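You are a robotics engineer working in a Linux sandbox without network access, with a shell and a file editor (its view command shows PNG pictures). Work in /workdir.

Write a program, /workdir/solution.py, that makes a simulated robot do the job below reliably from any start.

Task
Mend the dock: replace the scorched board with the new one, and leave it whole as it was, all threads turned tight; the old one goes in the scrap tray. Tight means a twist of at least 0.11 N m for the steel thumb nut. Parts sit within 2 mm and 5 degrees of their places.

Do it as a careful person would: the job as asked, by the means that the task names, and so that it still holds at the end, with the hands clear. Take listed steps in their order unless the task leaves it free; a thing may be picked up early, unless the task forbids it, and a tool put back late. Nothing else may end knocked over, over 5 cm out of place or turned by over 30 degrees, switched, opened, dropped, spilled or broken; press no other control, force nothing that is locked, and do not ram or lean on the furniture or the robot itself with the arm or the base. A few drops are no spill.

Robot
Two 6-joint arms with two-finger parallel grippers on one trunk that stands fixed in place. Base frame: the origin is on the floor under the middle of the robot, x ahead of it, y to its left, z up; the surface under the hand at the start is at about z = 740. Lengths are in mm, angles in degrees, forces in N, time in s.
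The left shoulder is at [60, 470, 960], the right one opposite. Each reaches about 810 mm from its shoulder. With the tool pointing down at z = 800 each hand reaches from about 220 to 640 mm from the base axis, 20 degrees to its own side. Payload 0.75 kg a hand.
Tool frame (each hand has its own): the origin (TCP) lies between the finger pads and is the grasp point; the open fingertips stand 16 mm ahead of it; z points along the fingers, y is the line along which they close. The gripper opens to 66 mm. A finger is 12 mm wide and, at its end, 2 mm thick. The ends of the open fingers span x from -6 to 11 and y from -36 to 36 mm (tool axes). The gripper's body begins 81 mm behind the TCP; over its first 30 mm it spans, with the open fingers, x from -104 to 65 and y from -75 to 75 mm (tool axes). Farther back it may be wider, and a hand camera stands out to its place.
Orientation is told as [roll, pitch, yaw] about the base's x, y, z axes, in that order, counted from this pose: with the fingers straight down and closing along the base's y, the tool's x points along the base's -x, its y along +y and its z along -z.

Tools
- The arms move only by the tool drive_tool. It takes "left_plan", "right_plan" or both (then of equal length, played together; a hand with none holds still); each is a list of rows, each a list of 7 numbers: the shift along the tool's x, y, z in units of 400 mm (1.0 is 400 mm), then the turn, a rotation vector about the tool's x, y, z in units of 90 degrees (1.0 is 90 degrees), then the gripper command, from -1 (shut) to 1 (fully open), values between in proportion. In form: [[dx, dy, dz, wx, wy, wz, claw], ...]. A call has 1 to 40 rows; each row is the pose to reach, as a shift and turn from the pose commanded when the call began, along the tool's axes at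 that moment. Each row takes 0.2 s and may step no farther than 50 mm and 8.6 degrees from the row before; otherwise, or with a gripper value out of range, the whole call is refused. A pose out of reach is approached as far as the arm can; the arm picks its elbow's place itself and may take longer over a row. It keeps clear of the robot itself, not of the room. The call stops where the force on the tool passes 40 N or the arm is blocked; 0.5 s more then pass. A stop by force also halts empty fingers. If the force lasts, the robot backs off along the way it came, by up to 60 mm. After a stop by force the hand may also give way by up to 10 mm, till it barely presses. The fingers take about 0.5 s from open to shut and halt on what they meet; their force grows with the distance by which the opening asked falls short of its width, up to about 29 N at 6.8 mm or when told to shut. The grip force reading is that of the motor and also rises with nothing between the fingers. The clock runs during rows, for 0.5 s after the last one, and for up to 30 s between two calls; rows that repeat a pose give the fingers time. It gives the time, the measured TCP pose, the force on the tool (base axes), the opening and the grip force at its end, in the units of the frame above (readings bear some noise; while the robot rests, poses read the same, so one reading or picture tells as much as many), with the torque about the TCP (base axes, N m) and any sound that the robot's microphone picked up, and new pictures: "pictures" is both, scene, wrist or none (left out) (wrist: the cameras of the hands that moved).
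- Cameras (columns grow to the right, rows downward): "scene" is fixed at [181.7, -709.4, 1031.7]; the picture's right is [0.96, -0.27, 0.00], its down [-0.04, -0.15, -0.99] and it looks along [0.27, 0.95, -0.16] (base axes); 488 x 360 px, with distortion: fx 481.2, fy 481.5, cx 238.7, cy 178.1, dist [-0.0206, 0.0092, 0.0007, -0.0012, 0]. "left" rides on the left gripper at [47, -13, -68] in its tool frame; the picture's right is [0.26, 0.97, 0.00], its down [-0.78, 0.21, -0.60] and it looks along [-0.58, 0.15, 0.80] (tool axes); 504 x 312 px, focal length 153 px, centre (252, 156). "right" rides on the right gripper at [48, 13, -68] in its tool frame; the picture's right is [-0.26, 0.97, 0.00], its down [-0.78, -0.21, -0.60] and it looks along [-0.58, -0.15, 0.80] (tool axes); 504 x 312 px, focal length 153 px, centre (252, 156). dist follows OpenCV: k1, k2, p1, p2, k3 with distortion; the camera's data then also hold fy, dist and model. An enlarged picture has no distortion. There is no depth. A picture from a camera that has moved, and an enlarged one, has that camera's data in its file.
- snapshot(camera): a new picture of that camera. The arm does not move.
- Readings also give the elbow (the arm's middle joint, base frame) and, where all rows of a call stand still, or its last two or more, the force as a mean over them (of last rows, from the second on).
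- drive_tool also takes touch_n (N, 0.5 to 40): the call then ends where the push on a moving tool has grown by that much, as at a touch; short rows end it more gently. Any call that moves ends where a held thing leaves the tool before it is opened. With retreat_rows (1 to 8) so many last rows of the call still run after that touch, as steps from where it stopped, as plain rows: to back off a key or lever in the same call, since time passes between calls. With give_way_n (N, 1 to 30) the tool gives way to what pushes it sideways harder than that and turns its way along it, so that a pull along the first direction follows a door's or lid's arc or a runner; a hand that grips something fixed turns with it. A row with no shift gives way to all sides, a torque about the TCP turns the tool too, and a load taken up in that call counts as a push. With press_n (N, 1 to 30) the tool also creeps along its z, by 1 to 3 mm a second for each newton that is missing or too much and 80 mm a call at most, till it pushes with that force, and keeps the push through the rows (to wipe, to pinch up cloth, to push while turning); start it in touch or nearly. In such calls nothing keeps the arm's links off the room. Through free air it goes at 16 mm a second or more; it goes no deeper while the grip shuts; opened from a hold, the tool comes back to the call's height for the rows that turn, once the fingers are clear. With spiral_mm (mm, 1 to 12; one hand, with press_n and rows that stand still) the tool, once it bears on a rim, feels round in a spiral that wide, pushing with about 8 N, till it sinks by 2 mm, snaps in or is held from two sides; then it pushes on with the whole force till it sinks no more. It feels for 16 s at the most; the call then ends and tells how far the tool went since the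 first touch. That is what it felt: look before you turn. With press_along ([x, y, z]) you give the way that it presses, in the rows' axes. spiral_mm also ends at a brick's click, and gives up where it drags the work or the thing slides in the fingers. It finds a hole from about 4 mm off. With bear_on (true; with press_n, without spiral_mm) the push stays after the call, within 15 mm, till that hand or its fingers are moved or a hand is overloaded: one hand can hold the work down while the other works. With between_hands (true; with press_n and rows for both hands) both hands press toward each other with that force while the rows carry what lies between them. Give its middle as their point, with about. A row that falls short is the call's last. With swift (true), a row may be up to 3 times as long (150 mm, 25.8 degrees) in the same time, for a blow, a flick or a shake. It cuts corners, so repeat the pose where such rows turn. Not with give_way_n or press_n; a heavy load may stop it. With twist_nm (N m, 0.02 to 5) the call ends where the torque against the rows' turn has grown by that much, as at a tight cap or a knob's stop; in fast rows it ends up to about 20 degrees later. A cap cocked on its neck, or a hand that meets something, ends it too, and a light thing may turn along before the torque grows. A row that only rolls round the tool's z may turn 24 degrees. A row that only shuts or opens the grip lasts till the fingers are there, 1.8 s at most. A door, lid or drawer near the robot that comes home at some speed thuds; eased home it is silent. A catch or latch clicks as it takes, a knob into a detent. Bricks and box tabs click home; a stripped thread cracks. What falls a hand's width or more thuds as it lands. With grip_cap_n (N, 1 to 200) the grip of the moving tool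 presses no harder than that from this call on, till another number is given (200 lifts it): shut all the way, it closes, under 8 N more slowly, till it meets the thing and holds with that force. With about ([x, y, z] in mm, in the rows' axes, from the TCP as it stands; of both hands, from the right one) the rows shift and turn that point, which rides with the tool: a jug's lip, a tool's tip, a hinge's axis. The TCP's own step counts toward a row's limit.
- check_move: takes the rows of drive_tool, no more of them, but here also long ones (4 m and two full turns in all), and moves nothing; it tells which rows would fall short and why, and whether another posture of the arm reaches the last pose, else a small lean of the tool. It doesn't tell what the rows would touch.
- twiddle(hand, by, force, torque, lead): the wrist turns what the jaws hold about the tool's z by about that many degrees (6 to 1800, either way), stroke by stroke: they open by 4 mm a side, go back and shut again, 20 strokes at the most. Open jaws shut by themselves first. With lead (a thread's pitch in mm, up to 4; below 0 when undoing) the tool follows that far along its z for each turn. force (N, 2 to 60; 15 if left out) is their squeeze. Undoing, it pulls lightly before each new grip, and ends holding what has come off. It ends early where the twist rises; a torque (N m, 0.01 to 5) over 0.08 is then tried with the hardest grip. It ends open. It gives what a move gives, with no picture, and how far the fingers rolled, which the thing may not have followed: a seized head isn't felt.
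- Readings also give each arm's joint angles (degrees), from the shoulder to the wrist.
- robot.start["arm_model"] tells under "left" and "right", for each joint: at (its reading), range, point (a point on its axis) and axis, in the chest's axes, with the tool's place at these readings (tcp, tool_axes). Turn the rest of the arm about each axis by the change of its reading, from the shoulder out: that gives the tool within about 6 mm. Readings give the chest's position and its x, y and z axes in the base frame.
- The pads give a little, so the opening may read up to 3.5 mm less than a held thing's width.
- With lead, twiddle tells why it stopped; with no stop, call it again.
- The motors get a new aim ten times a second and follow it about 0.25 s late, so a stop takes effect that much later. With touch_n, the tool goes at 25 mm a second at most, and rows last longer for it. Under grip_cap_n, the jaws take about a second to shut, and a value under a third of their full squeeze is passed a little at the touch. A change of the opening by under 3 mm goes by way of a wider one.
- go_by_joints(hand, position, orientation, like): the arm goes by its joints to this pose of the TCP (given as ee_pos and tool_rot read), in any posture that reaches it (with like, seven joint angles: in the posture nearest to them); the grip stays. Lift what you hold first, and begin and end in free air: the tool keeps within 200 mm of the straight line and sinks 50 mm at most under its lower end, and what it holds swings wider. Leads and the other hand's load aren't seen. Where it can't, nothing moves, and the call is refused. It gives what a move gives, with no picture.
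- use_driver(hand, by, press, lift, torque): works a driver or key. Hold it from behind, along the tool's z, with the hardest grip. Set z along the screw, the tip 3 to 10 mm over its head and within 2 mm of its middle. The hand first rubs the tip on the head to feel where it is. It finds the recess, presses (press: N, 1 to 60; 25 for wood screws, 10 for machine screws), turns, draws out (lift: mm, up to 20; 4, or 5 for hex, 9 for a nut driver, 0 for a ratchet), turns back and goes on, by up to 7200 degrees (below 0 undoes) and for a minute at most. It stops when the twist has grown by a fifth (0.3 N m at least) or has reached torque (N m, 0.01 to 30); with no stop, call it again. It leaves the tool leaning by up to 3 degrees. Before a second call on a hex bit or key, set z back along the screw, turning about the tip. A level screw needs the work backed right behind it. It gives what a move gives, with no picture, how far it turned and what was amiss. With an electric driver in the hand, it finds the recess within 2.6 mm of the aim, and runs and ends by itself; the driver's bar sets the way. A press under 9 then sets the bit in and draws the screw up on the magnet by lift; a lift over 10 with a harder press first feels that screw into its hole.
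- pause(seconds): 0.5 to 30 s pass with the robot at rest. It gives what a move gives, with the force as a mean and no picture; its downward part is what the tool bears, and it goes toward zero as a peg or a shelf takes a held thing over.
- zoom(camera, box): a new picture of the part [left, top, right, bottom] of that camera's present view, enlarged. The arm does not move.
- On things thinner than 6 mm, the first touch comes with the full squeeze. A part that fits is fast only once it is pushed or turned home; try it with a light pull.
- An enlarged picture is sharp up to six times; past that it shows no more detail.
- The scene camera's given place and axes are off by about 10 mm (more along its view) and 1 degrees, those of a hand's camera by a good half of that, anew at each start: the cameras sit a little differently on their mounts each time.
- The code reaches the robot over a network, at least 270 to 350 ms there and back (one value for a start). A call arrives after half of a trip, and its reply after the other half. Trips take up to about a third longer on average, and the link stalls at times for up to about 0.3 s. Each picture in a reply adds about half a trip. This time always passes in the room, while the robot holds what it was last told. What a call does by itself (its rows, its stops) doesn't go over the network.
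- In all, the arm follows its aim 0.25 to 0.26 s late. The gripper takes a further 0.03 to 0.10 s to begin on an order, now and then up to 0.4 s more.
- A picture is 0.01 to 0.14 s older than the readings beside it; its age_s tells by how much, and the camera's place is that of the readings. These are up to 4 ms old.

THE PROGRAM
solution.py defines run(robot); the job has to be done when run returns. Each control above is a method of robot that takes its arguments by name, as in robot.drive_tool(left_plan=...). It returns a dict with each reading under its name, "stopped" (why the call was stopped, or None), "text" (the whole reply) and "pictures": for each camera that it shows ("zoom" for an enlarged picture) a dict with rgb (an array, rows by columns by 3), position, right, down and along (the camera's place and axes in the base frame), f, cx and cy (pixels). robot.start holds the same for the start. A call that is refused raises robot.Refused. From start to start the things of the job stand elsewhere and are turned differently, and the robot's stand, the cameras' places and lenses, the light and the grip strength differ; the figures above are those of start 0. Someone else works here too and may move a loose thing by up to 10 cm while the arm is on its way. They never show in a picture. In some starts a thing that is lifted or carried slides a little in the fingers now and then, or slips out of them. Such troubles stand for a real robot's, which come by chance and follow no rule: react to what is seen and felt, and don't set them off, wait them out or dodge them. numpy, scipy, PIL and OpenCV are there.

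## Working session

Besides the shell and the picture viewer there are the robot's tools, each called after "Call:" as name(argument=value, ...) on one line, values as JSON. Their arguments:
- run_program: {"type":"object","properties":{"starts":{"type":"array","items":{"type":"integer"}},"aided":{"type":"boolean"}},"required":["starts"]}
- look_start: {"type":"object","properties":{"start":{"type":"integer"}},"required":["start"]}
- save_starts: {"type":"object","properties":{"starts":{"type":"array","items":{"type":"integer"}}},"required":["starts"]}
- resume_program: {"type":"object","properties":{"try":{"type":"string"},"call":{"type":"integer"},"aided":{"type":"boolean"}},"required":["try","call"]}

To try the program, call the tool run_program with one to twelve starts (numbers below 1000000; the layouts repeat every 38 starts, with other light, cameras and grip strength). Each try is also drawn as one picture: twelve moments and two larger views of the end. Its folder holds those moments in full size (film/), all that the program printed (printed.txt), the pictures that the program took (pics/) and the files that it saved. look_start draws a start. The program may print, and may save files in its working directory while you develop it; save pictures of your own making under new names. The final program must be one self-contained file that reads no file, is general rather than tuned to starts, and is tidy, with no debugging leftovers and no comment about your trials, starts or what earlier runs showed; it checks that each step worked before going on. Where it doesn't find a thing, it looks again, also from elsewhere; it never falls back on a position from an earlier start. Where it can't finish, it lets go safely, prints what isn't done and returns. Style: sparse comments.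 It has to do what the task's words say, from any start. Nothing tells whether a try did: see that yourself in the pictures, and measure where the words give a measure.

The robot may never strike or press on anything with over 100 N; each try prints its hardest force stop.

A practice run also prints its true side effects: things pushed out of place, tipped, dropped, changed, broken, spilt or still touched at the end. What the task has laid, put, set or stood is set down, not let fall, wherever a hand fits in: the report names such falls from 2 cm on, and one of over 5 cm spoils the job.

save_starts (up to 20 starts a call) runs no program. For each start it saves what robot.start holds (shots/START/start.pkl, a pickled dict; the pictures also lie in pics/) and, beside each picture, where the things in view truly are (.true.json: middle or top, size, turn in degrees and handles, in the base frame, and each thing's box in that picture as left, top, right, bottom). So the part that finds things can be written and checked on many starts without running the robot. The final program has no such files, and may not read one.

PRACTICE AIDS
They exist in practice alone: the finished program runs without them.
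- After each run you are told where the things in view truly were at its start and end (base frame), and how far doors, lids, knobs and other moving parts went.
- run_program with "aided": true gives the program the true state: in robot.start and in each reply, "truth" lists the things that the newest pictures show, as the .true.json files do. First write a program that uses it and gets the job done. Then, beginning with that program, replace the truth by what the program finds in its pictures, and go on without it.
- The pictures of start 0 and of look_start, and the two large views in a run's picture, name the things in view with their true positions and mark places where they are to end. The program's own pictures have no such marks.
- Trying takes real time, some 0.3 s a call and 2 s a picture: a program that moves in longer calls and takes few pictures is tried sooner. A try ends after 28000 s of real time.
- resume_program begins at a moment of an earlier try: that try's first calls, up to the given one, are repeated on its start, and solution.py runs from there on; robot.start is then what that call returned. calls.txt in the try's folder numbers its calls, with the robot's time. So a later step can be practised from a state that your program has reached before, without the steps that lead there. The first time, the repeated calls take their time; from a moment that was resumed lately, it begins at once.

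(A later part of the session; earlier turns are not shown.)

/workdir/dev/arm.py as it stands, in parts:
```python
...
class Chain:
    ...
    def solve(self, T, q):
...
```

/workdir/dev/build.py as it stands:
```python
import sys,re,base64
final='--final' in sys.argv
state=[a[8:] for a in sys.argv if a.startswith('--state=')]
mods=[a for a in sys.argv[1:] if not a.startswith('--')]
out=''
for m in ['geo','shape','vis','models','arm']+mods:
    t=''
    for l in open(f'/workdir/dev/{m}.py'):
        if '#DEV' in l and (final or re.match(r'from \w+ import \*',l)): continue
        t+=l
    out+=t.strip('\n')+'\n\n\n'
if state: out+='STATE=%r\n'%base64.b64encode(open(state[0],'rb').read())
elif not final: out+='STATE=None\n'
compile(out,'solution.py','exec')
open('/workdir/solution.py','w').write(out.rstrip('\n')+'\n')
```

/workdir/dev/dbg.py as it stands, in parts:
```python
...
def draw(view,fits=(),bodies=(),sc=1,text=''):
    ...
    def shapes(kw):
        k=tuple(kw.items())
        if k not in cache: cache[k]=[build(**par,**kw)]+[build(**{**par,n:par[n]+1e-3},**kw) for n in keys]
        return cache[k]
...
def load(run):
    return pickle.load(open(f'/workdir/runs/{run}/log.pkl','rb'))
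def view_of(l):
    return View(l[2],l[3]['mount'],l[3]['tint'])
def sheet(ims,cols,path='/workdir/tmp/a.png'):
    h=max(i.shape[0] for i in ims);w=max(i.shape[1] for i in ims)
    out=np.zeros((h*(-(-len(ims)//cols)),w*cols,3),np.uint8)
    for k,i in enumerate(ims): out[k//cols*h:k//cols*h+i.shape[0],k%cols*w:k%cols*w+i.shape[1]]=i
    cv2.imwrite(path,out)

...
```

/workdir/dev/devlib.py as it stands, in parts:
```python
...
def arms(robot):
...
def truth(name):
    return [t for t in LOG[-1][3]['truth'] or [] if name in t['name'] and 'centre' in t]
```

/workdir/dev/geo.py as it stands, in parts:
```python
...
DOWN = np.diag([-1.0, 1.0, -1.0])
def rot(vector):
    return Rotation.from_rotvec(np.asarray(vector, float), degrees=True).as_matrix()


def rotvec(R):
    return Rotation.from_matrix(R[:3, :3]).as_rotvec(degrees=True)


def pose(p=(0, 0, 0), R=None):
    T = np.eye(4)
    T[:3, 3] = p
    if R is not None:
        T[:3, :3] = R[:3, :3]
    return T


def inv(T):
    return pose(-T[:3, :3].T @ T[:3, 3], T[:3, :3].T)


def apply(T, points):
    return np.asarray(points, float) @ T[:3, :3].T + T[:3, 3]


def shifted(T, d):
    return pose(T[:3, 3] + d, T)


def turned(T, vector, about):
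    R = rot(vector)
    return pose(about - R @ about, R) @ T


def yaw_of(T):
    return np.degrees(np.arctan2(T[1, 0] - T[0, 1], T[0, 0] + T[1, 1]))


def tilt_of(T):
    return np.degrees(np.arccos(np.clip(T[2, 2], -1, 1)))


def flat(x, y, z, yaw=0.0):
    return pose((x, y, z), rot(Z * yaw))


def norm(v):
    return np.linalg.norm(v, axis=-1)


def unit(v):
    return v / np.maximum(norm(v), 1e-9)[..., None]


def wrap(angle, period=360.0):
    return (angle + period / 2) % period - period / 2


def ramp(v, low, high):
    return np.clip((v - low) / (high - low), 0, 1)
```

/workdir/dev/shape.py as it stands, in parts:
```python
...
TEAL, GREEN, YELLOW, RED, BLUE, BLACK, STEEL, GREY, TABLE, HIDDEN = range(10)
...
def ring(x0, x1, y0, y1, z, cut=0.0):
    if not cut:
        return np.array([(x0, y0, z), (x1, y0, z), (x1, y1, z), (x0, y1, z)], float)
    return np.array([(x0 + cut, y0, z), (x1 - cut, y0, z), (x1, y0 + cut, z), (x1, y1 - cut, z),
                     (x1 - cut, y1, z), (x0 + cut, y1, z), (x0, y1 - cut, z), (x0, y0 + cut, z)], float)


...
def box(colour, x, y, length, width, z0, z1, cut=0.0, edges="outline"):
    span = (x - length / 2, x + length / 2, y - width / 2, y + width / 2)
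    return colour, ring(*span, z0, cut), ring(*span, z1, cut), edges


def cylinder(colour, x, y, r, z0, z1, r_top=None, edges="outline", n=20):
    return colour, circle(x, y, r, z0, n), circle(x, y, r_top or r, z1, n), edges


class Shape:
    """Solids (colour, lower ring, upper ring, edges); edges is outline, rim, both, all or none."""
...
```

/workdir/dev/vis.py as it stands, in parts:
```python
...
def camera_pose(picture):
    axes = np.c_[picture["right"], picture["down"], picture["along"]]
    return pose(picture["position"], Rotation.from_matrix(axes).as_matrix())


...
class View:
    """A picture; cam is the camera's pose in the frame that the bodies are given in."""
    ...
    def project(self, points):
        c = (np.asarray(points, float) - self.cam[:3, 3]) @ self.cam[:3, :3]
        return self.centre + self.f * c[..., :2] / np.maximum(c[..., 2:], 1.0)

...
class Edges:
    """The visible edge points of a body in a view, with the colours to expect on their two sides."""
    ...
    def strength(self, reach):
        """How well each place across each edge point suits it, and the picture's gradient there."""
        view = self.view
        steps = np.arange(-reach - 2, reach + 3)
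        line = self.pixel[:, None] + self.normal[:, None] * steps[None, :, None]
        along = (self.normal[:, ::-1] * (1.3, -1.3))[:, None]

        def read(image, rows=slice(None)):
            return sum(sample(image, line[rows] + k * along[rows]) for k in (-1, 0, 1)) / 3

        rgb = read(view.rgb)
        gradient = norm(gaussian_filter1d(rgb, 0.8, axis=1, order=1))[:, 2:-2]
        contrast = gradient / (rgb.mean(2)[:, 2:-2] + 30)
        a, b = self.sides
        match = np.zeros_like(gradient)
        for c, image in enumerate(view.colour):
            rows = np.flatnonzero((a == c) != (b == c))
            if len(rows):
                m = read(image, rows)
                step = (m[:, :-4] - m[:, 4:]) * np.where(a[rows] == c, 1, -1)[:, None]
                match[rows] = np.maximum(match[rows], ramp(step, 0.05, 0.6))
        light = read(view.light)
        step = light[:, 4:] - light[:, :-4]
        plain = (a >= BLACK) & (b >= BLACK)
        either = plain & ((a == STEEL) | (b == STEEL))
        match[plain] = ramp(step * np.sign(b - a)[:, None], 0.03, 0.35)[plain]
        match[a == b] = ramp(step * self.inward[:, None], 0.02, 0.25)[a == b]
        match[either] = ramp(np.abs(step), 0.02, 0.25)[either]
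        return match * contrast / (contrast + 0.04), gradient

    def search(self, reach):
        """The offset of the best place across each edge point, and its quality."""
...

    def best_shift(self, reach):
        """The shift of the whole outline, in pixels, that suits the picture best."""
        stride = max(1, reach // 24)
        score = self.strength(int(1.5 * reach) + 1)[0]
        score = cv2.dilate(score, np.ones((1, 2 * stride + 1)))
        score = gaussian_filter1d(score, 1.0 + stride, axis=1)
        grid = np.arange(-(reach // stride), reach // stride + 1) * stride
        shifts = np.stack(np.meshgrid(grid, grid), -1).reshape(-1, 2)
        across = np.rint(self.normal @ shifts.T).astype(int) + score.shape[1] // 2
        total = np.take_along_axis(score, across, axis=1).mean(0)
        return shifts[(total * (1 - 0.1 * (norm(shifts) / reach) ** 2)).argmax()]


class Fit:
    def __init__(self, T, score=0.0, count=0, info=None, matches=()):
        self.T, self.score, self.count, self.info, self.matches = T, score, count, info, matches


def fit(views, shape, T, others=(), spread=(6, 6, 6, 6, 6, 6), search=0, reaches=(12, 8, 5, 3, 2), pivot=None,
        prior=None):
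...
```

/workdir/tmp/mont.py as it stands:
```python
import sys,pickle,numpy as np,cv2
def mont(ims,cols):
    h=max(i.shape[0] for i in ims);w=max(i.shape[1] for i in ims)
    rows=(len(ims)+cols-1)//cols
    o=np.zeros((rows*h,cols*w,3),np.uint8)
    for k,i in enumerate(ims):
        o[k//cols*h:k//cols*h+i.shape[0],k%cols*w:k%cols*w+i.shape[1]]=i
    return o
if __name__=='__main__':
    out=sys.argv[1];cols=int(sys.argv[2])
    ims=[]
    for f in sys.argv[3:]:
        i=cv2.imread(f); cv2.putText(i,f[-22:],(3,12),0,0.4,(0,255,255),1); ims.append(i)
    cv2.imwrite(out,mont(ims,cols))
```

```bash
cd /workdir/dev; cp vis.py ../tmp/vis_old.py; python3 - <<'EOF'
s=open('vis.py').read()
i=s.index('    def best_shift')
s=s[:i].rstrip()+'''

    def across(self, T, pixels):
        return ((self.view.project(apply(T, self.points)) - pixels) * self.normal).sum(1)


class Fit:
    """A pose; score is the share of edge points found, support that share in the worst held direction."""

    def __init__(self, T, score=0.0, support=0.0, matches=()):
        self.T, self.score, self.support = T, score, support
        self.matches = matches  #DEV

    @property
    def merit(self):
        return (2 * self.score + self.support) / 3


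class Fitter:
    """Lays the edges of a body on those of some views; doubt is in mm and degrees along the body's axes."""

    def __init__(self, views, shapes, T, others, doubt, pivot=None):
        self.views, self.shapes, self.prior, self.others = views, shapes, T, list(others)
        self.doubt = np.asarray(doubt, float)
        self.pivot = shapes[0].middle if pivot is None else np.asarray(pivot, float)

    def moved(self, T, d):
        return T @ pose(d[:3]) @ turned(np.eye(4), d[3:], self.pivot)

    def edges(self, T, spacing):
        found = [Edges(view, shape, T, self.others, spacing) for view, shape in zip(self.views, self.shapes)]
        return [e for e in found if len(e.pixel) >= 10]

    def slopes(self, T, edges):
        return np.stack([np.concatenate([e.across(self.moved(T, d * 0.01), e.pixel) for e in edges]) / 0.01
                         for d in np.eye(6)], axis=1)

    def guesses(self, T, doubt):
        """Distinct poses within the doubt that suit the pictures, best first."""
        edges = self.edges(T, 5.0)
        if not edges:
            return []
        J = (self.slopes(T, edges) * doubt).astype(np.float32)
        reach = int(np.clip(1.3 * np.percentile(norm(J), 80), 5, 110))
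        strength = np.vstack([e.strength(reach)[0] for e in edges])
        rng = np.random.default_rng(0)
        swarm, step = rng.uniform(-1, 1, (30, 80, 6)), 0.3
        for width in np.geomspace(max(1.0, reach / 7), 1.0, 6):
            table = gaussian_filter1d(cv2.dilate(strength, np.ones((1, 2 * int(width) + 1))), width, axis=1)
            column = np.clip(np.rint(J @ swarm.reshape(-1, 6).T.astype(np.float32)).astype(int) + reach, 0, 2 * reach)
            total = np.take_along_axis(table, column, axis=1).mean(0).reshape(len(swarm), -1)
            total *= 1 - 0.02 * (swarm ** 2).sum(2)
            best = swarm[np.arange(len(swarm)), total.argmax(1)][np.argsort(-total.max(1))]
            swarm = best[:, None] + step * rng.normal(size=(len(best), 40, 6)) * np.linspace(0, 1, 40)[:, None] ** 0.3
            step *= 0.65
        kept = []
        for d in best:
            if all(np.percentile(np.abs(J @ (d - other)), 85) > 4 for other in kept):
                kept.append(d)
        return [self.moved(T, d * doubt) for d in kept]

    def refine(self, T, reaches, spread):
        pull = 1.0 / np.asarray(spread, float) ** 2
        for reach in reaches:
            edges = self.edges(T, 5.0 if reach > 2 else 3.0)
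            if not edges:
                return Fit(T)
            offsets, qualities = zip(*(e.search(reach) for e in edges))
            targets = [e.pixel + e.normal * offset[:, None] for e, offset in zip(edges, offsets)]
            quality, r, J = np.concatenate(qualities), -np.concatenate(offsets), self.slopes(T, edges)
            for width in (1.3, 0.9, 0.7, 0.6):
                weight = quality * np.clip(1 - (r / (width * reach)) ** 2, 0, 1) ** 2 / reach ** 2
                away = inv(self.prior) @ T
                away = np.r_[apply(away, self.pivot) - self.pivot, rotvec(away)]
                normal = J.T @ (J * weight[:, None]) + np.diag(pull)
                T = self.moved(T, -np.linalg.solve(normal, J.T @ (weight * r) + pull * away))
                r = np.concatenate([e.across(T, target) for e, target in zip(edges, targets)])
        good = (np.abs(r) < 1.3) & (quality > 0.15)
        held, whole = J[good, :2].T @ J[good, :2], J[:, :2].T @ J[:, :2] + 1e-3 * np.eye(2)
        found = Fit(T, good.mean(), np.linalg.eigvals(np.linalg.solve(whole, held)).real.min())
        found.matches = list(zip(edges, targets, qualities))  #DEV
        return found

    def best(self, spread=None):
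        best = Fit(self.prior)
        for T in self.guesses(self.prior, self.doubt)[:4]:
            for T in self.guesses(T, self.doubt / 3)[:1]:
                found = self.refine(T, (6, 4, 3, 2), self.doubt if spread is None else spread)
                best = max(best, found, key=lambda f: f.merit)
            if best.merit > 0.88:
                break
        return best
'''
s=s.replace("class Fit:\n    \"\"\"A pose; score is the share of edge points found, support that share in the worst held direction.\"\"\"\n\n    def __init__(self, T, score=0.0, support=0.0, matches=()):\n        self.T, self.score, self.support = T, score, support\n        self.matches = matches  #DEV","class Fit:\n    \"\"\"A pose; score is the share of edge points found, support that share in the worst held direction.\"\"\"\n\n    def __init__(self, T, score=0.0, support=0.0):\n        self.T, self.score, self.support = T, score, support\n        self.matches = ()  #DEV")
s=s.replace("        match[either] = ramp(np.abs(step), 0.02, 0.25)[either]\n","        match = np.maximum(match, ramp(np.abs(step), 0.02, 0.25) * np.where(either, 1.0, 0.3)[:, None])\n")
s=s.replace("        return match * contrast / (contrast + 0.04), gradient","        return (match * contrast / (contrast + 0.04)).astype(np.float32), gradient")
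open('vis.py','w').write(s)
EOF
cat > models.py <<'EOF'
from vis import *  #DEV
# ---------------------------------------------------------------- the parts, measured in their own frames

TIP, PAD_X = 16.0, 3.8
STUDS, STUD_TOP, PIN_TOP = (50.0, -55.0), 36.3, 12.7
DOCK_HEIGHT, COVER_TOP, BOARD_SEAT, TRAY_FLOOR = 12.0, 27.0, 5.0, 4.0
NUT_HEIGHT, THREAD, PITCH = 11.0, 5.0, 0.7


def fingers(gap):
    def section(z, side, extra=0.0):
        h = TIP - z
        r = ring(PAD_X - 4.97 - 0.3606 * h, PAD_X + 4.97 + 0.1185 * h,
                 gap / 2 - 0.1 + 0.1 * h, gap / 2 + 1.61 + 0.4503 * h + extra, z)
        r[2:, 0] += (0.074 * h, -0.074 * h)
        return r * (1, side, 1)

    solids = []
    for side in (-1, 1):
        knuckle = ring(-26, 27, gap / 2 + 4, gap / 2 + 42, -40) * (1, side, 1)
        solids += [(BLACK, section(-22, side), section(TIP, side), "outline"),
                   (HIDDEN, section(-40, side, 2), section(-22, side), "none"),
                   (HIDDEN, knuckle - 18 * Z, knuckle, "none")]
    return Shape(solids)


def nut_solids(x=0.0, z=0.0):
    top = z + NUT_HEIGHT
    return [cylinder(STEEL, x, 0, 7.5, z, top, edges="rim"), cylinder(STEEL, x, 0, 2.7, top, top + 0.02, edges="rim")]


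def cover_solids():
    solids = [(TEAL, ring(-64.9, 64.9, -27.95, 27.95, 0.8), ring(-64.9, 64.9, -27.8, 27.8, COVER_TOP), "rim")]
    for k in (-1, 1):
        solids += [box(BLACK, -2.5, 4.05 + k * 10.5, 70, 3, 27, 32.9), box(BLACK, -2.5 + k * 33.5, 4.05, 3, 24, 27, 32.9)]
    return solids + [box(YELLOW, 6 * k - 11.5, 4.05, 2.6, 7.5, 27, 28.3) for k in range(4)]


def stud_solids(x):
    return [cylinder(STEEL, x, 0, 2.5, 24, STUD_TOP - 1), cylinder(STEEL, x, 0, 2.5, STUD_TOP - 1, STUD_TOP, 1.52, "both")]


def base_solids():
    solids = [box(TABLE, 0, 0, 129.8, 55.8, -7, 0, 1.2, "rim"), box(GREY, 0, 0, 154, 82, -12, -7, 2.5, "none")]
    for x in STUDS:
        solids += [cylinder(STEEL, x, 0, 2.95, 0, 24)] + stud_solids(x)
    for x in (-35, 35):
        solids += [cylinder(STEEL, x, 15, 1.9, 5, 10), cylinder(STEEL, x, 15, 1.9, 10, PIN_TOP, 0.8)]
    return solids


def board_solids(scorched):
    solids = [box(GREEN, 0, 0, 82, 42, 0, 1.6, 0.8), box(BLACK, 0, 0, 21.9, 13.8, 1.6, 14.8)]
    for x in (-35, 35):
        solids += [cylinder(YELLOW, x, 15, 3.67, 1.6, 1.62, edges="rim"), cylinder(STEEL, x, 15, 2.35, 1.6, 1.64, edges="rim")]
    for y in (0, -12):
        solids += [cylinder(BLUE, -24, y, 4.5, 1.6, 12.3, edges="none"), cylinder(STEEL, -24, y, 3.85, 12.3, 12.4, edges="rim")]
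    if scorched:
        return solids + [box(BLACK, 0, 0, 12.6, 19.7, 1.6, 15.2), box(BLACK, 24, -1, 34, 26, 1.6, 1.61, 4, "none")]
    return solids + [box(YELLOW, 0, 0, 12.6, 19.7, 1.6, 15.2), box(BLACK, 25, -3, 9.9, 9.9, 1.6, 3.9)]


NUT = Shape(nut_solids())
STUD = Shape(stud_solids(0))
COVER = Shape(cover_solids() + [cylinder(BLACK, x, 0, 3.16, 27, 27.02, edges="rim") for x in STUDS])
FITTED_COVER = Shape(cover_solids() + [cylinder(HIDDEN, x, 0, 9, 27, 44, edges="none") for x in STUDS])
CLOSED_DOCK = Shape(cover_solids() + nut_solids(STUDS[0], COVER_TOP) + nut_solids(STUDS[1], COVER_TOP))
BASE = Shape(base_solids())
NEW_BOARD, OLD_BOARD = Shape(board_solids(False)), Shape(board_solids(True))
TRAY = Shape([(RED, ring(-59.5, 59.5, -39.5, 39.5, 1, 4), ring(-62.5, 62.5, -42.6, 42.6, 18, 4), "outline")])
EOF
cat > ../tmp/b1.py <<'EOF'
import sys,time; sys.path.insert(0,'/workdir/dev')
from dbg import *
from models import *
S=pickle.load(open('/workdir/tmp/set7.pkl','rb')); cases=[]
hand=lambda g:[(fingers(g),np.eye(4))]
for e in S:
    if e['tag']=='board':
        t=e['truth']['new board']; cases.append(('new',View(e['p'],e['M']),NEW_BOARD,inv(e['H'])@flat(*t['centre'][:2],740,t['yaw']),hand(e['gap'])))
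cases=cases[::2]
cases+=[('dock',View(e['p'],e['M']),CLOSED_DOCK,e['G'],hand(e['gap'])) for e in S if e['tag']=='dock'][::6]
del S
D=flat(380,145,752,-90)
def add(L,name,idx,shape,T,oth=[]):
    for i in idx:
        l=L[i-1]; cases.append((name+str(i),view_of(l),shape,inv(l[4])@T,hand(l[3]['gap'])+[(s,inv(l[4])@t) for s,t in oth]))
L=load('014_start3')
add(L,'old',[163,166,167,169,170,175,176,179],OLD_BOARD,D@pose((1,-1,5)),[(BASE,D)])
add(L,'cov',[11,67,128,148],FITTED_COVER,D)
add(L,'nut',[60,62,64],NUT,flat(312,268,739.5))
add(L,'nut',[14,16],NUT,flat(380,200,779),[(COVER,D)])
add(L,'stud',[55,126,130,138],STUD,flat(380,200,752),[(COVER,D)])
L=load('016_start3')
add(L,'new',[243,246],NEW_BOARD,flat(263,156,740,141))
add(L,'base',[210,214,218,222,226],BASE,D)
rng=np.random.default_rng(1); ims=[]
for name,v,s,T,o in cases:
    d=np.array([4,4,2,.5,.5,3]) if name[:3] not in('nut','stu') else np.array([3,3,2,.2,.2,.1])
    t=time.time()
    Fs=[Fitter([v],[s],T@pose(x[:3],rot(x[3:])),o,d).best() for x in rng.uniform(-.7,.7,(6,6))*d]
    b=max(Fs,key=lambda f:f.merit)
    print(name,'%.2f %.2f'%(b.score,b.support),(inv(T)@b.T)[:3,3],' '.join('%.1f/%.2f'%(norm(apply(f.T,s.middle)-apply(b.T,s.middle)),f.merit) for f in Fs),'%.2fs'%((time.time()-t)/6))
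    ims.append(draw(v,[b],text=name))
sheet(ims[-32:-12],4)
EOF
python3 ../tmp/b1.py
```

```text
new 0.00 0.00 [ 0.07  2.52 -1.  ] 0.0/0.00 3.6/0.00 1.4/0.00 4.5/0.00 3.0/0.00 4.8/0.00 0.25s
new 0.07 0.00 [ 4.87 -3.18  1.2 ] 4.3/0.04 1.2/0.05 5.6/0.04 1.0/0.04 0.0/0.05 3.8/0.04 0.27s
new 0.97 0.97 [ 1.04 -0.86 -1.27] 0.0/0.97 0.0/0.97 0.0/0.97 0.0/0.97 0.0/0.97 0.0/0.97 0.09s
new 0.98 0.96 [ 1.49 -1.29 -1.37] 0.0/0.97 0.0/0.97 0.0/0.96 0.0/0.97 0.0/0.96 0.0/0.97 0.08s
new 1.00 1.00 [-0.39 -0.74 -1.11] 0.0/1.00 0.0/1.00 0.0/1.00 0.0/1.00 0.0/1.00 0.0/0.99 0.08s
new 0.99 0.98 [-0.54 -0.84 -1.14] 0.0/0.98 0.0/0.98 0.0/0.98 0.0/0.98 0.0/0.98 0.0/0.98 0.08s
new 0.99 0.98 [-0.16  1.9  -2.19] 0.0/0.97 0.0/0.98 0.0/0.99 0.0/0.98 0.0/0.98 0.0/0.99 0.09s
new 0.96 0.92 [-0.68  2.38 -2.18] 0.0/0.94 0.0/0.94 0.0/0.95 0.0/0.94 0.0/0.95 0.0/0.94 0.08s
new 0.96 0.93 [ 0.54 -2.35 -1.85] 0.0/0.94 0.0/0.95 0.0/0.95 0.0/0.95 0.0/0.95 0.0/0.95 0.09s
new 0.95 0.90 [ 0.99 -2.53 -1.48] 0.1/0.92 0.1/0.92 0.1/0.92 0.0/0.93 0.0/0.93 0.0/0.93 0.08s
new 0.98 0.96 [-2.    1.1  -2.42] 0.0/0.97 0.0/0.97 0.0/0.97 0.0/0.97 0.0/0.97 0.0/0.97 0.09s
new 0.94 0.88 [-1.88  0.56 -2.49] 0.0/0.91 0.0/0.91 0.0/0.92 0.0/0.92 0.0/0.91 0.0/0.92 0.10s
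dock 0.99 0.99 [-0.03  0.04 -0.03] 0.0/0.98 0.0/0.98 0.0/0.99 0.1/0.98 0.0/0.99 0.0/0.99 0.10s
dock 0.99 0.98 [-0.02 -0.06  0.06] 0.0/0.98 0.0/0.98 0.1/0.98 0.1/0.98 0.0/0.98 0.1/0.98 0.10s
dock 0.99 0.99 [ 0.01  0.05 -0.02] 0.0/0.99 0.0/0.99 0.0/0.99 0.0/0.99 0.0/0.99 0.0/0.99 0.11s
dock 0.98 0.96 [ 0.02  0.04 -0.04] 0.1/0.97 0.1/0.97 0.0/0.98 0.0/0.97 0.0/0.97 0.1/0.97 0.11s
dock 0.95 0.88 [-0.02  0.09 -0.03] 0.0/0.92 0.0/0.92 0.0/0.92 0.0/0.92 0.0/0.92 0.0/0.92 0.10s
dock 0.96 0.92 [ 0.08  0.07 -0.08] 0.1/0.95 0.0/0.95 0.1/0.94 0.1/0.94 0.1/0.94 0.0/0.94 0.10s
dock 1.00 0.99 [ 0.    0.06 -0.  ] 0.0/0.99 0.0/0.99 0.0/0.99 0.0/0.99 0.0/0.99 0.0/0.99 0.10s
dock 0.97 0.91 [ 0.11  0.04 -0.11] 0.2/0.94 0.0/0.95 0.1/0.94 0.0/0.95 0.3/0.94 0.3/0.95 0.09s
dock 1.00 1.00 [ 0.01 -0.1   0.08] 0.1/1.00 0.1/1.00 0.0/0.99 0.0/1.00 0.1/0.99 0.1/0.99 0.08s
dock 0.96 0.84 [ 0.01 -0.02  0.01] 0.1/0.91 0.3/0.92 0.4/0.91 0.0/0.91 0.3/0.91 0.0/0.92 0.09s
dock 1.00 1.00 [-0.    0.   -0.01] 0.0/1.00 0.0/1.00 0.0/0.99 0.1/0.99 0.0/1.00 0.1/0.99 0.08s
dock 0.93 0.74 [-0.14  0.18 -0.17] 0.1/0.85 0.4/0.86 0.4/0.86 0.0/0.86 0.3/0.85 0.4/0.86 0.09s
old163 0.94 0.91 [-0.16  0.29 -0.37] 0.0/0.93 0.1/0.93 0.1/0.90 0.1/0.92 0.2/0.91 0.1/0.93 0.06s
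old166 0.96 0.95 [-0.66  0.01 -0.18] 0.2/0.95 0.0/0.96 0.1/0.94 0.1/0.93 0.1/0.95 0.1/0.95 0.06s
old167 0.95 0.95 [-0.76 -0.02 -0.01] 0.0/0.94 0.0/0.95 0.1/0.94 0.1/0.94 0.1/0.93 0.0/0.95 0.08s
old169 0.88 0.79 [ 0.31  0.18 -0.43] 0.3/0.83 0.0/0.85 0.1/0.85 0.3/0.83 0.3/0.83 0.1/0.83 0.06s
old170 0.86 0.77 [ 0.41  0.16 -0.17] 0.2/0.83 0.0/0.83 0.0/0.83 0.0/0.83 0.1/0.83 0.0/0.82 0.07s
old175 0.96 0.94 [0.25 0.59 0.  ] 0.1/0.94 0.0/0.95 0.1/0.94 0.1/0.95 0.1/0.94 0.1/0.95 0.06s
old176 0.97 0.96 [0.23 0.67 0.08] 0.0/0.97 0.0/0.96 0.0/0.96 0.0/0.97 0.0/0.96 0.0/0.96 0.10s
old179 0.91 0.86 [-0.57  0.19 -0.2 ] 0.1/0.89 0.0/0.90 0.0/0.89 0.1/0.89 0.0/0.88 0.1/0.89 0.08s
cov11 0.86 0.79 [-0.38 -0.11 -0.14] 0.1/0.83 0.2/0.83 0.1/0.83 0.0/0.83 0.3/0.83 0.4/0.82 0.10s
cov67 0.97 0.97 [ 0.01 -0.27  0.26] 0.1/0.96 0.1/0.96 0.1/0.96 0.0/0.97 0.1/0.96 0.0/0.97 0.09s
cov128 0.91 0.59 [-0.62  0.84 -0.01] 0.1/0.80 0.0/0.80 0.0/0.79 0.0/0.78 0.0/0.79 0.0/0.80 0.09s
cov148 0.99 0.98 [ 0.05 -0.26 -0.27] 0.0/0.99 0.0/0.98 0.0/0.99 0.0/0.99 0.0/0.99 0.0/0.98 0.08s
nut60 0.87 0.84 [ 0.15 -0.03 -0.18] 0.0/0.86 0.0/0.86 0.1/0.85 0.0/0.85 0.1/0.85 0.1/0.85 0.05s
nut62 0.99 0.99 [ 0.23  0.2  -0.65] 0.0/0.98 0.0/0.97 0.1/0.99 0.0/0.99 0.0/0.99 0.1/0.98 0.03s
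nut64 0.99 0.98 [ 0.72  1.35 -0.19] 0.2/0.99 0.3/0.99 0.1/0.99 0.2/0.99 0.0/0.99 0.1/0.99 0.03s
nut14 0.87 0.82 [-0.06 -0.4  -0.53] 0.1/0.84 0.0/0.85 0.1/0.85 0.1/0.84 0.0/0.85 0.0/0.85 0.04s
nut16 0.89 0.84 [-0.18 -0.26 -0.36] 0.1/0.87 0.1/0.86 0.0/0.87 0.0/0.87 0.1/0.87 0.0/0.87 0.04s
stud55 0.72 0.56 [ 0.3   0.94 -0.32] 1.1/0.61 1.2/0.62 0.5/0.60 1.5/0.64 0.8/0.62 0.0/0.67 0.04s
stud126 0.80 0.68 [-0.64 -0.59  0.11] 1.1/0.68 1.5/0.68 1.2/0.73 0.0/0.76 1.1/0.73 0.2/0.70 0.02s
stud130 0.78 0.62 [-0.65 -0.4   0.44] 1.0/0.68 0.0/0.72 0.3/0.72 2.6/0.38 1.0/0.67 2.5/0.36 0.03s
stud138 0.70 0.62 [-0.76 -0.66  0.79] 0.0/0.67 0.1/0.62 0.0/0.66 0.9/0.62 0.2/0.63 0.8/0.64 0.03s
new243 0.92 0.91 [-0.86  1.95  0.22] 0.0/0.90 0.0/0.92 0.0/0.90 0.0/0.92 0.0/0.91 0.1/0.91 0.07s
new246 0.94 0.92 [0.06 2.33 0.75] 0.0/0.93 0.0/0.93 0.0/0.93 0.0/0.94 0.0/0.93 0.0/0.93 0.08s
base210 0.91 0.86 [ 0.89 -0.36 -0.26] 0.1/0.90 0.1/0.89 0.0/0.90 0.0/0.88 0.1/0.89 0.0/0.88 0.06s
base214 0.89 0.88 [0.76 0.83 1.23] 0.1/0.84 0.0/0.88 0.1/0.84 0.1/0.88 0.0/0.89 0.1/0.84 0.05s
base218 0.94 0.94 [ 0.81  0.18 -0.01] 0.0/0.94 0.0/0.93 0.0/0.94 0.0/0.94 0.1/0.92 0.0/0.93 0.05s
base222 0.90 0.83 [ 0.84 -0.3  -0.23] 0.2/0.85 0.1/0.84 0.1/0.86 0.1/0.84 0.2/0.86 0.0/0.87 0.06s
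base226 0.86 0.77 [1.06 0.73 0.46] 0.0/0.83 0.1/0.82 0.1/0.82 0.1/0.82 0.2/0.81 0.1/0.82 0.06s
```

```bash
cd /workdir/dev; cat > arm.py <<'EOF'
from models import *  #DEV
# ---------------------------------------------------------------- one arm and its camera

LOG = []  #DEV
WRIST, ROLL_LIMIT = 200.0, 170.0


class Failure(Exception):
    """A step did not work."""


class Chain:
    """The six joints of an arm, in the frame of its readings."""

    def __init__(self, start, name):
        model, used = start["arm_model"][name], [0, 1, 3, 4, 5, 6]
        self.home, self.limits = np.array(model["at"])[used], np.array(model["range"])[used]
        self.points = np.array(model["point"])[used] + start["chest position"]
        self.axes = unit(np.array(model["axis"])[used])
        self.tool = pose(np.add(model["tcp"], start["chest position"]),
                         Rotation.from_matrix(np.transpose(model["tool_axes"])).as_matrix())

    def links(self, q):
        T = [np.eye(4)]
        for R, point in zip(rot(self.axes * (q - self.home)[:, None]), self.points):
            T.append(T[-1] @ pose(point - R @ point, R))
        return T

    def forward(self, q):
        return self.links(q)[-1] @ self.tool

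    def jacobian(self, q, point):
        links = self.links(q)
        axes = np.array([L[:3, :3] @ a for L, a in zip(links, self.axes)])
        levers = point - np.array([apply(L, p) for L, p in zip(links, self.points)])
        return np.vstack([np.radians(np.cross(axes, levers)).T, axes.T])

    def solve(self, T, q):
        for _ in range(60):
            here = self.forward(q)
            miss = np.r_[T[:3, 3] - here[:3, 3], rotvec(T @ inv(here))]
            if np.abs(miss).max() < 1e-3:
                return np.r_[q[:5], wrap(q[5])]
            step = np.linalg.lstsq(self.jacobian(q, here[:3, 3]), miss, rcond=None)[0]
            q = q + step / max(1.0, np.abs(step).max() / 20)
        raise Failure("a pose is out of reach")


class Arm:
    """Poses are the readings, corrected by what the hand's camera has seen of level things."""

    def __init__(self, robot, name):
        self.robot, self.name, self.reply = robot, name, robot.start
        self.side = 1 if name == "left" else -1
        self.chain = Chain(robot.start, name)
        self.shoulder = self.chain.points[1]
        self.offset, self.skew = np.zeros(3), np.eye(3)
        self.goal, self.opening = self.reading, 66.0
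        self.command, self.wanted, self.way, self.lag = self.joints, self.joints, np.zeros(6), np.zeros(6)
        picture = robot.start["pictures"][name]
        self.mount = inv(self.reading) @ camera_pose(picture)
        self.lens = View(picture, self.mount)
        self.tint = None

    def get(self, key):
        return np.array(self.reply[f"{self.name}_{key}"], float)

    @property
    def reading(self):
        return pose(self.get("ee_pos"), Rotation.from_euler("xyz", self.get("tool_rot"), degrees=True).as_matrix() @ DOWN)

    @property
    def joints(self):
        return self.chain.solve(self.reading, np.delete(self.get("joint angles"), 2))

    @property
    def T(self):
        T = self.reading
        return pose(T[:3, 3] + self.offset, self.skew @ T[:3, :3])

    @property
    def gap(self):
        return float(self.get("finger_gap"))

    def correct(self, T):
        """Take T as the hand's true pose now."""
        goal = self.as_read(self.goal)
        self.offset, self.skew = T[:3, 3] - self.reading[:3, 3], T[:3, :3] @ self.reading[:3, :3].T
        self.goal = pose(goal[:3, 3] + self.offset, self.skew @ goal[:3, :3])

    def as_read(self, T):
        return pose(T[:3, 3] - self.offset, self.skew.T @ T[:3, :3])

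    def call(self, control, **arguments):
        self.reply = getattr(self.robot, control)(**arguments)
        LOG.append((control, self.name, {k: v for k, v in arguments.items() if "plan" not in k}, {k: v for k, v in self.reply.items() if k != "pictures"}, self.T, self.goal))  #DEV
        extra = [l for l in self.reply["text"].split("\n") if not l.startswith(("left_", "right_", "chest", "time"))]  #DEV
        print(f"  [{len(LOG)}] {self.reply['time']} {self.name[0]}", apply(self.T, TIP * Z).round(1), "err", (apply(self.T, TIP * Z) - apply(self.goal, TIP * Z)).round(1), rotvec(self.T @ inv(self.goal)).round(1), "F", self.get("contact_force"), "Tz", self.get("wrist_torque")[2], "q7", self.get("joint angles")[6], "gap", self.gap, self.get("grip_force"), *[e for e in extra if "joints allow" not in e])  #DEV
        return self.reply

    def jump(self, T):
        """Go through free air by an absolute move, after which the commanded pose is known."""
        self.goal, T = T, self.as_read(T)
        q = self.chain.solve(T, self.joints)
        angles = Rotation.from_matrix(T[:3, :3] @ DOWN).as_euler("xyz", degrees=True)
        self.call("go_by_joints", hand=self.name, position=T[:3, 3].tolist(), orientation=angles.tolist(),
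                  like=np.insert(q, 2, 0).tolist())
        self.command, self.wanted, self.way, self.lag = q, q, np.zeros(6), np.zeros(6)

    def lead(self, q):
        """How far the joints' commands must run ahead to make up for weight and friction."""
        load = norm((apply(self.chain.forward(q), -WRIST * Z) - self.shoulder)[:2]) / 500
        return self.lag + (0, -1.22 * load, 0, 0, -0.3, 0) + self.way * (0.12, 0.82 * load, 0, 0, 0, 0.3)

    def play(self, legs, **options):
        """Go through legs (joints, opening or None, rows at least)."""
        path = []
        for end, opening, least in legs:
            self.opening = self.opening if opening is None else opening
            change = end - self.wanted
            n = int(np.ceil(max(least, np.abs(change[[0, 3, 4, 5]]).sum() / 23, np.abs(change[:5]).max() / 5)))
            for k in range(1, n + 1):
                self.way = np.clip(self.way + change / n / (0.4, 0.25, 1, 1, 1, 1), -1, 1)
                q = self.wanted + change * k / n
                path.append((q + self.lead(q), self.opening))
            self.wanted = end
        for k in range(0, len(path), 40):
            part, origin = path[k:k + 40], inv(self.chain.forward(self.command))
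            steps = [(origin @ self.chain.forward(q), opening) for q, opening in part]
            rows = [[float(v) for v in (*d[:3, 3] / 400, *rotvec(d) / 90, np.clip(opening / 33 - 1, -1, 1))]
                    for d, opening in steps]
            self.call("drive_tool", **{f"{self.name}_plan": rows}, swift=True, **options)
            self.command = part[-1][0]
            if self.reply["stopped"] or "out of reach" in self.reply["text"]:
                self.command, self.wanted, self.goal = self.joints, self.joints, self.T
                raise Failure(f"the {self.name} arm was stopped")

    def follow(self, legs, **options):
        """Go through legs (pose, opening or None, mm a row)."""
        q, here, plan = self.wanted, self.goal, []
        for T, opening, step in legs:
            q = self.chain.solve(self.as_read(T), q)
            plan.append((q, opening, max(1.0, norm(T[:3, 3] - here[:3, 3]) / step)))
            here = T
        self.goal = here
        self.play(plan, **options)

    def move(self, T, opening=None, step=30.0, **options):
        self.follow([(T, opening, step)], **options)

    def grip(self, opening, rows=2, **options):
        self.play([(self.wanted, opening, rows)], **options)

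    def error(self, points=TIP * Z):
        return apply(self.goal, points) - apply(self.T, points)

    def trim(self, sideways=0.6, height=0.0):
        """Make up for part of the present error with the waist, the shoulder and the wrist."""
        used = [0, 1, 4, 5]
        J = self.chain.jacobian(self.wanted, apply(self.reading, TIP * Z))[np.ix_([0, 1, 2, 5], used)]
        miss = np.r_[self.error(), rotvec(self.goal @ inv(self.T))[2]] * (sideways, sideways, height, sideways)
        self.lag[used] = np.clip(self.lag[used] + np.linalg.solve(J, miss), -2.5, 2.5)

    def settle(self, T, within, points=TIP * Z, tries=12):
        """Nudge the hand sideways till these points of it are that near to where T has them."""
        self.goal = T
        for _ in range(tries):
            if norm(self.error(points)[..., :2]).max() < within:
                return True
            self.trim()
            self.play([(self.wanted, None, 1)])
        return norm(self.error(points)[..., :2]).max() < within

    def shoot(self, points=None, margin=8.0):
        """A picture of these points, enlarged as far as they allow."""
        self.lens.cam = self.T @ self.mount
        size = self.lens.size.astype(float)
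        low, high = np.zeros(2), size
        if points is not None:
            pixels = self.lens.project(points)
            low, high = np.clip(pixels.min(0) - margin, 0, size), np.clip(pixels.max(0) + margin, 0, size)
        half = size / 2 * np.clip(((high - low) / size).max(), 1 / 6, 1)
        middle = np.clip((low + high) / 2, half, size - half)
        reply = self.robot.zoom(camera=self.name, box=[float(v) for v in (*(middle - half), *(middle + half))])
        picture = reply["pictures"]["zoom"]
        LOG.append(("zoom", self.name, picture, dict(mount=self.mount, gap=self.gap, tint=self.tint, truth=reply.get("truth"), reading=self.reading, fits=[]), self.T, self.goal))  #DEV
        return View(picture, self.lens.cam, self.tint)

    def see(self, shape, T, doubt, others=(), view=None, spread=None):
        """Fit a body that should lie near T."""
        if view is None:
            scale = self.lens.f / norm(apply(T, shape.middle) - (self.T @ self.mount)[:3, 3])
            view = self.shoot(apply(T, shape.points), 3 + 1.3 * scale * doubt[0])
        found = Fitter([view], [shape], T, [(fingers(self.gap), self.T), *others], doubt).best(spread)
        note(self, shape, T, doubt, others, spread, found)  #DEV
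        return found

    def calibrate(self):
        """Find how the camera sits on the hand, from the outline of the fingers at two openings."""
        views, shapes = [], []
        for opening in (34, 62):
            self.grip(opening)
            views.append(self.shoot(apply(self.T, [(4, -38, 30), (4, 38, 30), (-5, 0, -15)]), 14))
            views[-1].cam = self.mount
            shapes.append(fingers(self.gap))
        best = Fit(np.eye(4))
        for start in np.vstack([np.zeros(3), 6 * np.eye(3), -6 * np.eye(3)]):
            found = Fitter(views, shapes, pose(start), (), (7, 7, 7, 0.5, 0.5, 0.5), self.mount[:3, 3]).best()
            best = max(best, found, key=lambda f: f.merit)
            if best.merit > 0.85:
                break
        print("mount", best.score, best.support, best.T[:3, 3], rotvec(best.T))  #DEV
        if best.merit > 0.6:
            self.mount = inv(best.T) @ self.mount
        return best.merit > 0.85
EOF
cat >> devlib.py <<'EOF'
def shape_name(s):
    return next((k for k,v in globals().items() if v is s),'?')
def note(arm,shape,T,doubt,others,spread,found):
    l=next(l for l in LOG[::-1] if l[0]=='zoom')
    l[3]['fits'].append(dict(shape=shape_name(shape),T=T,doubt=doubt,spread=spread,others=[(shape_name(s),t) for s,t in others],found=found.T,score=found.score,support=found.support))
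    print(f"    <{len(LOG)}> {shape_name(shape)} {found.score:.2f} {found.support:.2f} at",found.T[:3,3].round(1),'%.1f tilt %.1f'%(yaw_of(found.T),tilt_of(found.T)),'moved',(found.T-T)[:3,3].round(1),rotvec(found.T@inv(T)).round(1))
def tr(*names):
    print('      TRUE',[(t['name'].split()[-2][:3],*t['centre'],t['yaw'],t.get('tilt')) for n in names for t in truth(n)])
EOF
cat > e10.py <<'EOF'
from devlib import *  #DEV
def job(robot):
    a,b,save,ex=arms(robot); a.lag=np.zeros(6)
    W=dict(D=flat(381,145,752,-90))
    def look(shape,T,doubt,others=(),least=.6):
        F=a.see(shape,T,doubt,others); assert F.merit>least
        L=flat(*F.T[:2,3],T[2,3],yaw_of(F.T)); a.correct(L@inv(F.T)@a.T); return L
    def held(shape,H,doubt=(2,2,2,1,3,1)):
        F=a.see(shape,a.T@H,doubt); assert F.merit>.6
        return inv(a.T)@F.T
    def insert(shape,H,under,seat,clear,keys,offs,name):
        for off in offs:
            G=lambda h:W['D']@seat@pose((*off,h))@inv(H)
            print('--- offset',off)
            a.move(G(clear+22),step=6); a.move(G(clear+11),step=3); a.trim(.6,.6)
            H=held(shape,H); W['D']=look(under,W['D'],(3,3,2,.3,.3,.5),[(shape,a.T@H)])
            a.move(G(clear+6),step=2); a.trim(.6,.6)
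            a.move(G(clear+2),step=2)
            W['D']=look(under,W['D'],(1,1,1,.2,.2,.3),[(shape,a.T@H)])
            a.settle(G(clear+2),.5,apply(H,keys))
            a.move(G(clear-1),step=1); a.move(G(clear-3.5),step=1)
            H=held(shape,H); tr(name,'base'); print('height',(inv(W['D']@seat)@a.T@H)[:3,3])
        for h in np.arange(clear-6,-3,-2.5): a.move(G(h),step=1)
        H=held(shape,H); tr(name,'base'); print('height',(inv(W['D']@seat)@a.T@H)[:3,3])
    def pick(shape,T,grasp,op,doubt=(6,6,3,1,1,3)):
        a.lag*=0
        a.move(shifted(T@grasp,85*Z),opening=op); a.move(shifted(T@grasp,45*Z),step=8)
        T=look(shape,T,doubt); G=T@grasp
        a.move(shifted(G,25*Z),step=4); a.trim(.6,.6); a.move(shifted(G,16*Z),step=3); a.settle(a.goal,1.2); a.move(G,step=3); a.settle(G,.8)
        H=inv(a.T)@T; a.grip(0,grip_cap_n=200)
        a.move(shifted(G,70*Z),step=6)
        return held(shape,H)
    insert(NEW_BOARD,held(NEW_BOARD,ex['H'],(4,4,3,1,2,2)),BASE,pose(5*Z),7.7,[(35,15,0),(-35,15,0)],[(0,2.5),(2,0),(0,-1.4),(0,0)],'new')
    a.grip(30); a.move(shifted(a.goal,45*Z),step=4); W['D']=look(BASE,W['D'],(3,3,2,.3,.3,.5),[(NEW_BOARD,W['D']@pose(5*Z))]); a.see(NEW_BOARD,W['D']@pose(5*Z),(3,3,5,8,8,3)); tr('new','base')
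    a.move(shifted(a.goal,25*Z))
    save('board in',D=W['D'])
    H=pick(COVER,flat(361,-24,740,-91),pose((0,0,14),DOWN)@pose((-PAD_X,0,-TIP)),66)
    a.move(W['D']@pose(58*Z)@inv(H),step=15); a.move(W['D']@pose(44*Z)@inv(H),step=4); W['D']=look(BASE,W['D'],(4,4,3,.3,.3,.5),[(COVER,a.T@H)],0)
    save('cover held',D=W['D'],H=H)
    for h in (30,20,15):
        a.move(W['D']@pose(h*Z)@inv(H),step=3); a.shoot(); a.see(BASE,W['D'],(4,4,3,.3,.3,.5),[(COVER,a.T@H)]); tr('cover','base')
EOF
python3 build.py devlib e10 --state=../runs/016_start3/state_255.pkl; head -5 ../runs/016_start3/calls.txt; tail -3 ../runs/016_start3/calls.txt
```

```text
1 2.5 s go_by_joints
2 4.7 s go_by_joints
3 5.9 s drive_tool
4 6.2 s zoom
5 7.8 s drive_tool
265 422.5 s drive_tool
266 423.0 s zoom
267 423.5 s zoom
```

Call:
resume_program(try="016_start3", call=255, aided=true)

```text
start 3: the program crashed; ended at 515 s after 82 calls; force stops 0; side effects: dock cover is still touched; picture: runs/018_start3/film.png
truly, at the start (base frame, mm): new board middle [263.0, 157.0, 748.0], turned 141.0 degrees; dock cover middle [380.0, 145.0, 768.0], turned -90.0 degrees; steel thumb nut middle [380.0, 200.0, 784.0], turned -90.0 degrees; steel thumb nut middle [380.0, 95.0, 784.0], turned -90.0 degrees; scrap tray top [495.0, 259.0, 744.0], turned -103.0 degrees; dock base middle [380.0, 145.0, 766.0], turned -90.0 degrees; scrap tray middle [495.0, 259.0, 750.0], turned -103.0 degrees; dock leaflet middle [689.0, 88.0, 873.0], turned -98.0 degrees
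truly, at the end (base frame, mm): new board middle [380.0, 146.0, 765.0], turned -90.0 degrees; dock cover middle [382.0, 147.0, 813.0], turned -90.0 degrees; steel thumb nut middle [312.0, 269.0, 745.0], turned -82.0 degrees; steel thumb nut middle [352.0, 279.0, 745.0], turned -80.0 degrees; scorched board middle [497.0, 259.0, 752.0], turned -103.0 degrees; scrap tray top [495.0, 259.0, 744.0], turned -103.0 degrees; dock base middle [380.0, 145.0, 766.0], turned -90.0 degrees; scrap tray middle [495.0, 259.0, 750.0], turned -103.0 degrees; dock leaflet middle [689.0, 88.0, 873.0], turned -98.0 degrees; middle frame middle [490.0, -380.0, 751.0], turned -92.0 degrees; back shell middle [495.0, -600.0, 763.0], turned -90.0 degrees; screen unit middle [620.0, -390.0, 746.0], turned -88.0 degrees
 q7 -33.6 gap 65.7 0.0
    <324> COVER 0.99 0.96 at [362.1 -24.4 740.7] -90.2 tilt 0.3 moved [ 1.1 -0.4  0.7] [ 0.2 -0.3  0.8]
  [325] 496.0 l [361.1 -26.5 777.7] err [-0.9  1.7 -1.3] [0.1 0.2 0.4] F [-0.2  1.7  1.6] Tz 0.0 q7 -32.4 gap 65.7 0.0
  [326] 497.5 l [361.1 -26.  767.5] err [-1.   2.2 -2.5] [0.3 0.4 0.1] F [-3.4  6.9  2. ] Tz 0.01 q7 -32.6 gap 65.7 0.1
  [327] 498.5 l [362.4 -28.8 766.6] err [ 0.3 -0.6 -3.4] [-0.1 -0.   0.2] F [-1.6  2.4  1.7] Tz 0.03 q7 -32.4 gap 65.7 0.1
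  [328] 500.5 l [362.1 -30.1 752.5] err [-0.  -1.9 -1.5] [-0.3 -0.2  0.1] F [-1.   2.   1.6] Tz -0.01 q7 -32.3 gap 65.7 0.0
  [329] 501.6 l [361.3 -28.4 749.4] err [-0.8 -0.2 -4.6] [-0.1 -0.   0.1] F [ 1.9 -3.9 -0.1] Tz 0.01 q7 -32.3 gap 65.7 0.0
  [330] 502.8 l [361.2 -27.7 749.5] err [-0.9  0.5 -4.5] [ 0.1  0.1 -0.4] F [-3.7  6.2  1.1] Tz 0.0 q7 -32.9 gap 65.7 0.0
  [331] 503.8 l [362.5 -27.5 748.1] err [ 0.4  0.6 -5.9] [-0.2 -0.  -0.2] F [ 1.7 -3.9  0.2] Tz -0.02 q7 -32.9 gap 65.7 0.1
  [332] 505.8 l [362.7 -27.7 750. ] err [ 0.6  0.5 -4. ] [-0.   0.1  0.1] F [-2.2  3.3  0.3] Tz 0.06 q7 -32.6 gap 54.9 33.1
  [333] 509.0 l [363.5 -27.8 820.5] err [ 1.4  0.3 -3.5] [-0.2 -0.1  0.3] F [ 2.3 -4.3 -4. ] Tz 0.0 q7 -32.7 gap 54.9 33.0
    <334> COVER 0.99 0.92 at [363.6 -25.2 811.8] -90.0 tilt 0.3 moved [ 0.5 -0.5 -0.6] [-0.3  0.  -0.2]
  [335] 512.9 l [383.6 142.  819.9] err [ 4.3 -0.   1.2] [-0.6 -0.5 -0. ] F [ 5.  -4.6 -3.2] Tz 0.04 q7 -44.6 gap 54.9 32.4
  [336] 514.5 l [382.2 143.  805.3] err [2.9 1.  0.6] [-0.7 -0.5 -0.3] F [-0.1  0.6  0.2] Tz 0.06 q7 -44.7 gap 54.9 32.9
    <337> BASE 0.00 0.00 at [379.4 144.7 752. ] -89.9 tilt 0.0 moved [0. 0. 0.] [0. 0. 0.]
Traceback (most recent call last):
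  File "solution.py", line 688, in run
    try: job(robot)
         ~~~^^^^^^^
  File "solution.py", line 738, in job
    a.move(W['D']@pose(58*Z)@inv(H),step=15); a.move(W['D']@pose(44*Z)@inv(H),step=4); W['D']=look(BASE,W['D'],(4,4,3,.3,.3,.5),[(COVER,a.T@H)],0)
                                                                                              ~~~~^^^^^^^^^^^^^^^^^^^^^^^^^^^^^^^^^^^^^^^^^^^^^^^^
  File "solution.py", line 706, in look
    F=a.see(shape,T,doubt,others); assert F.merit>least
                                          ^^^^^^^^^^^^^
AssertionError
```

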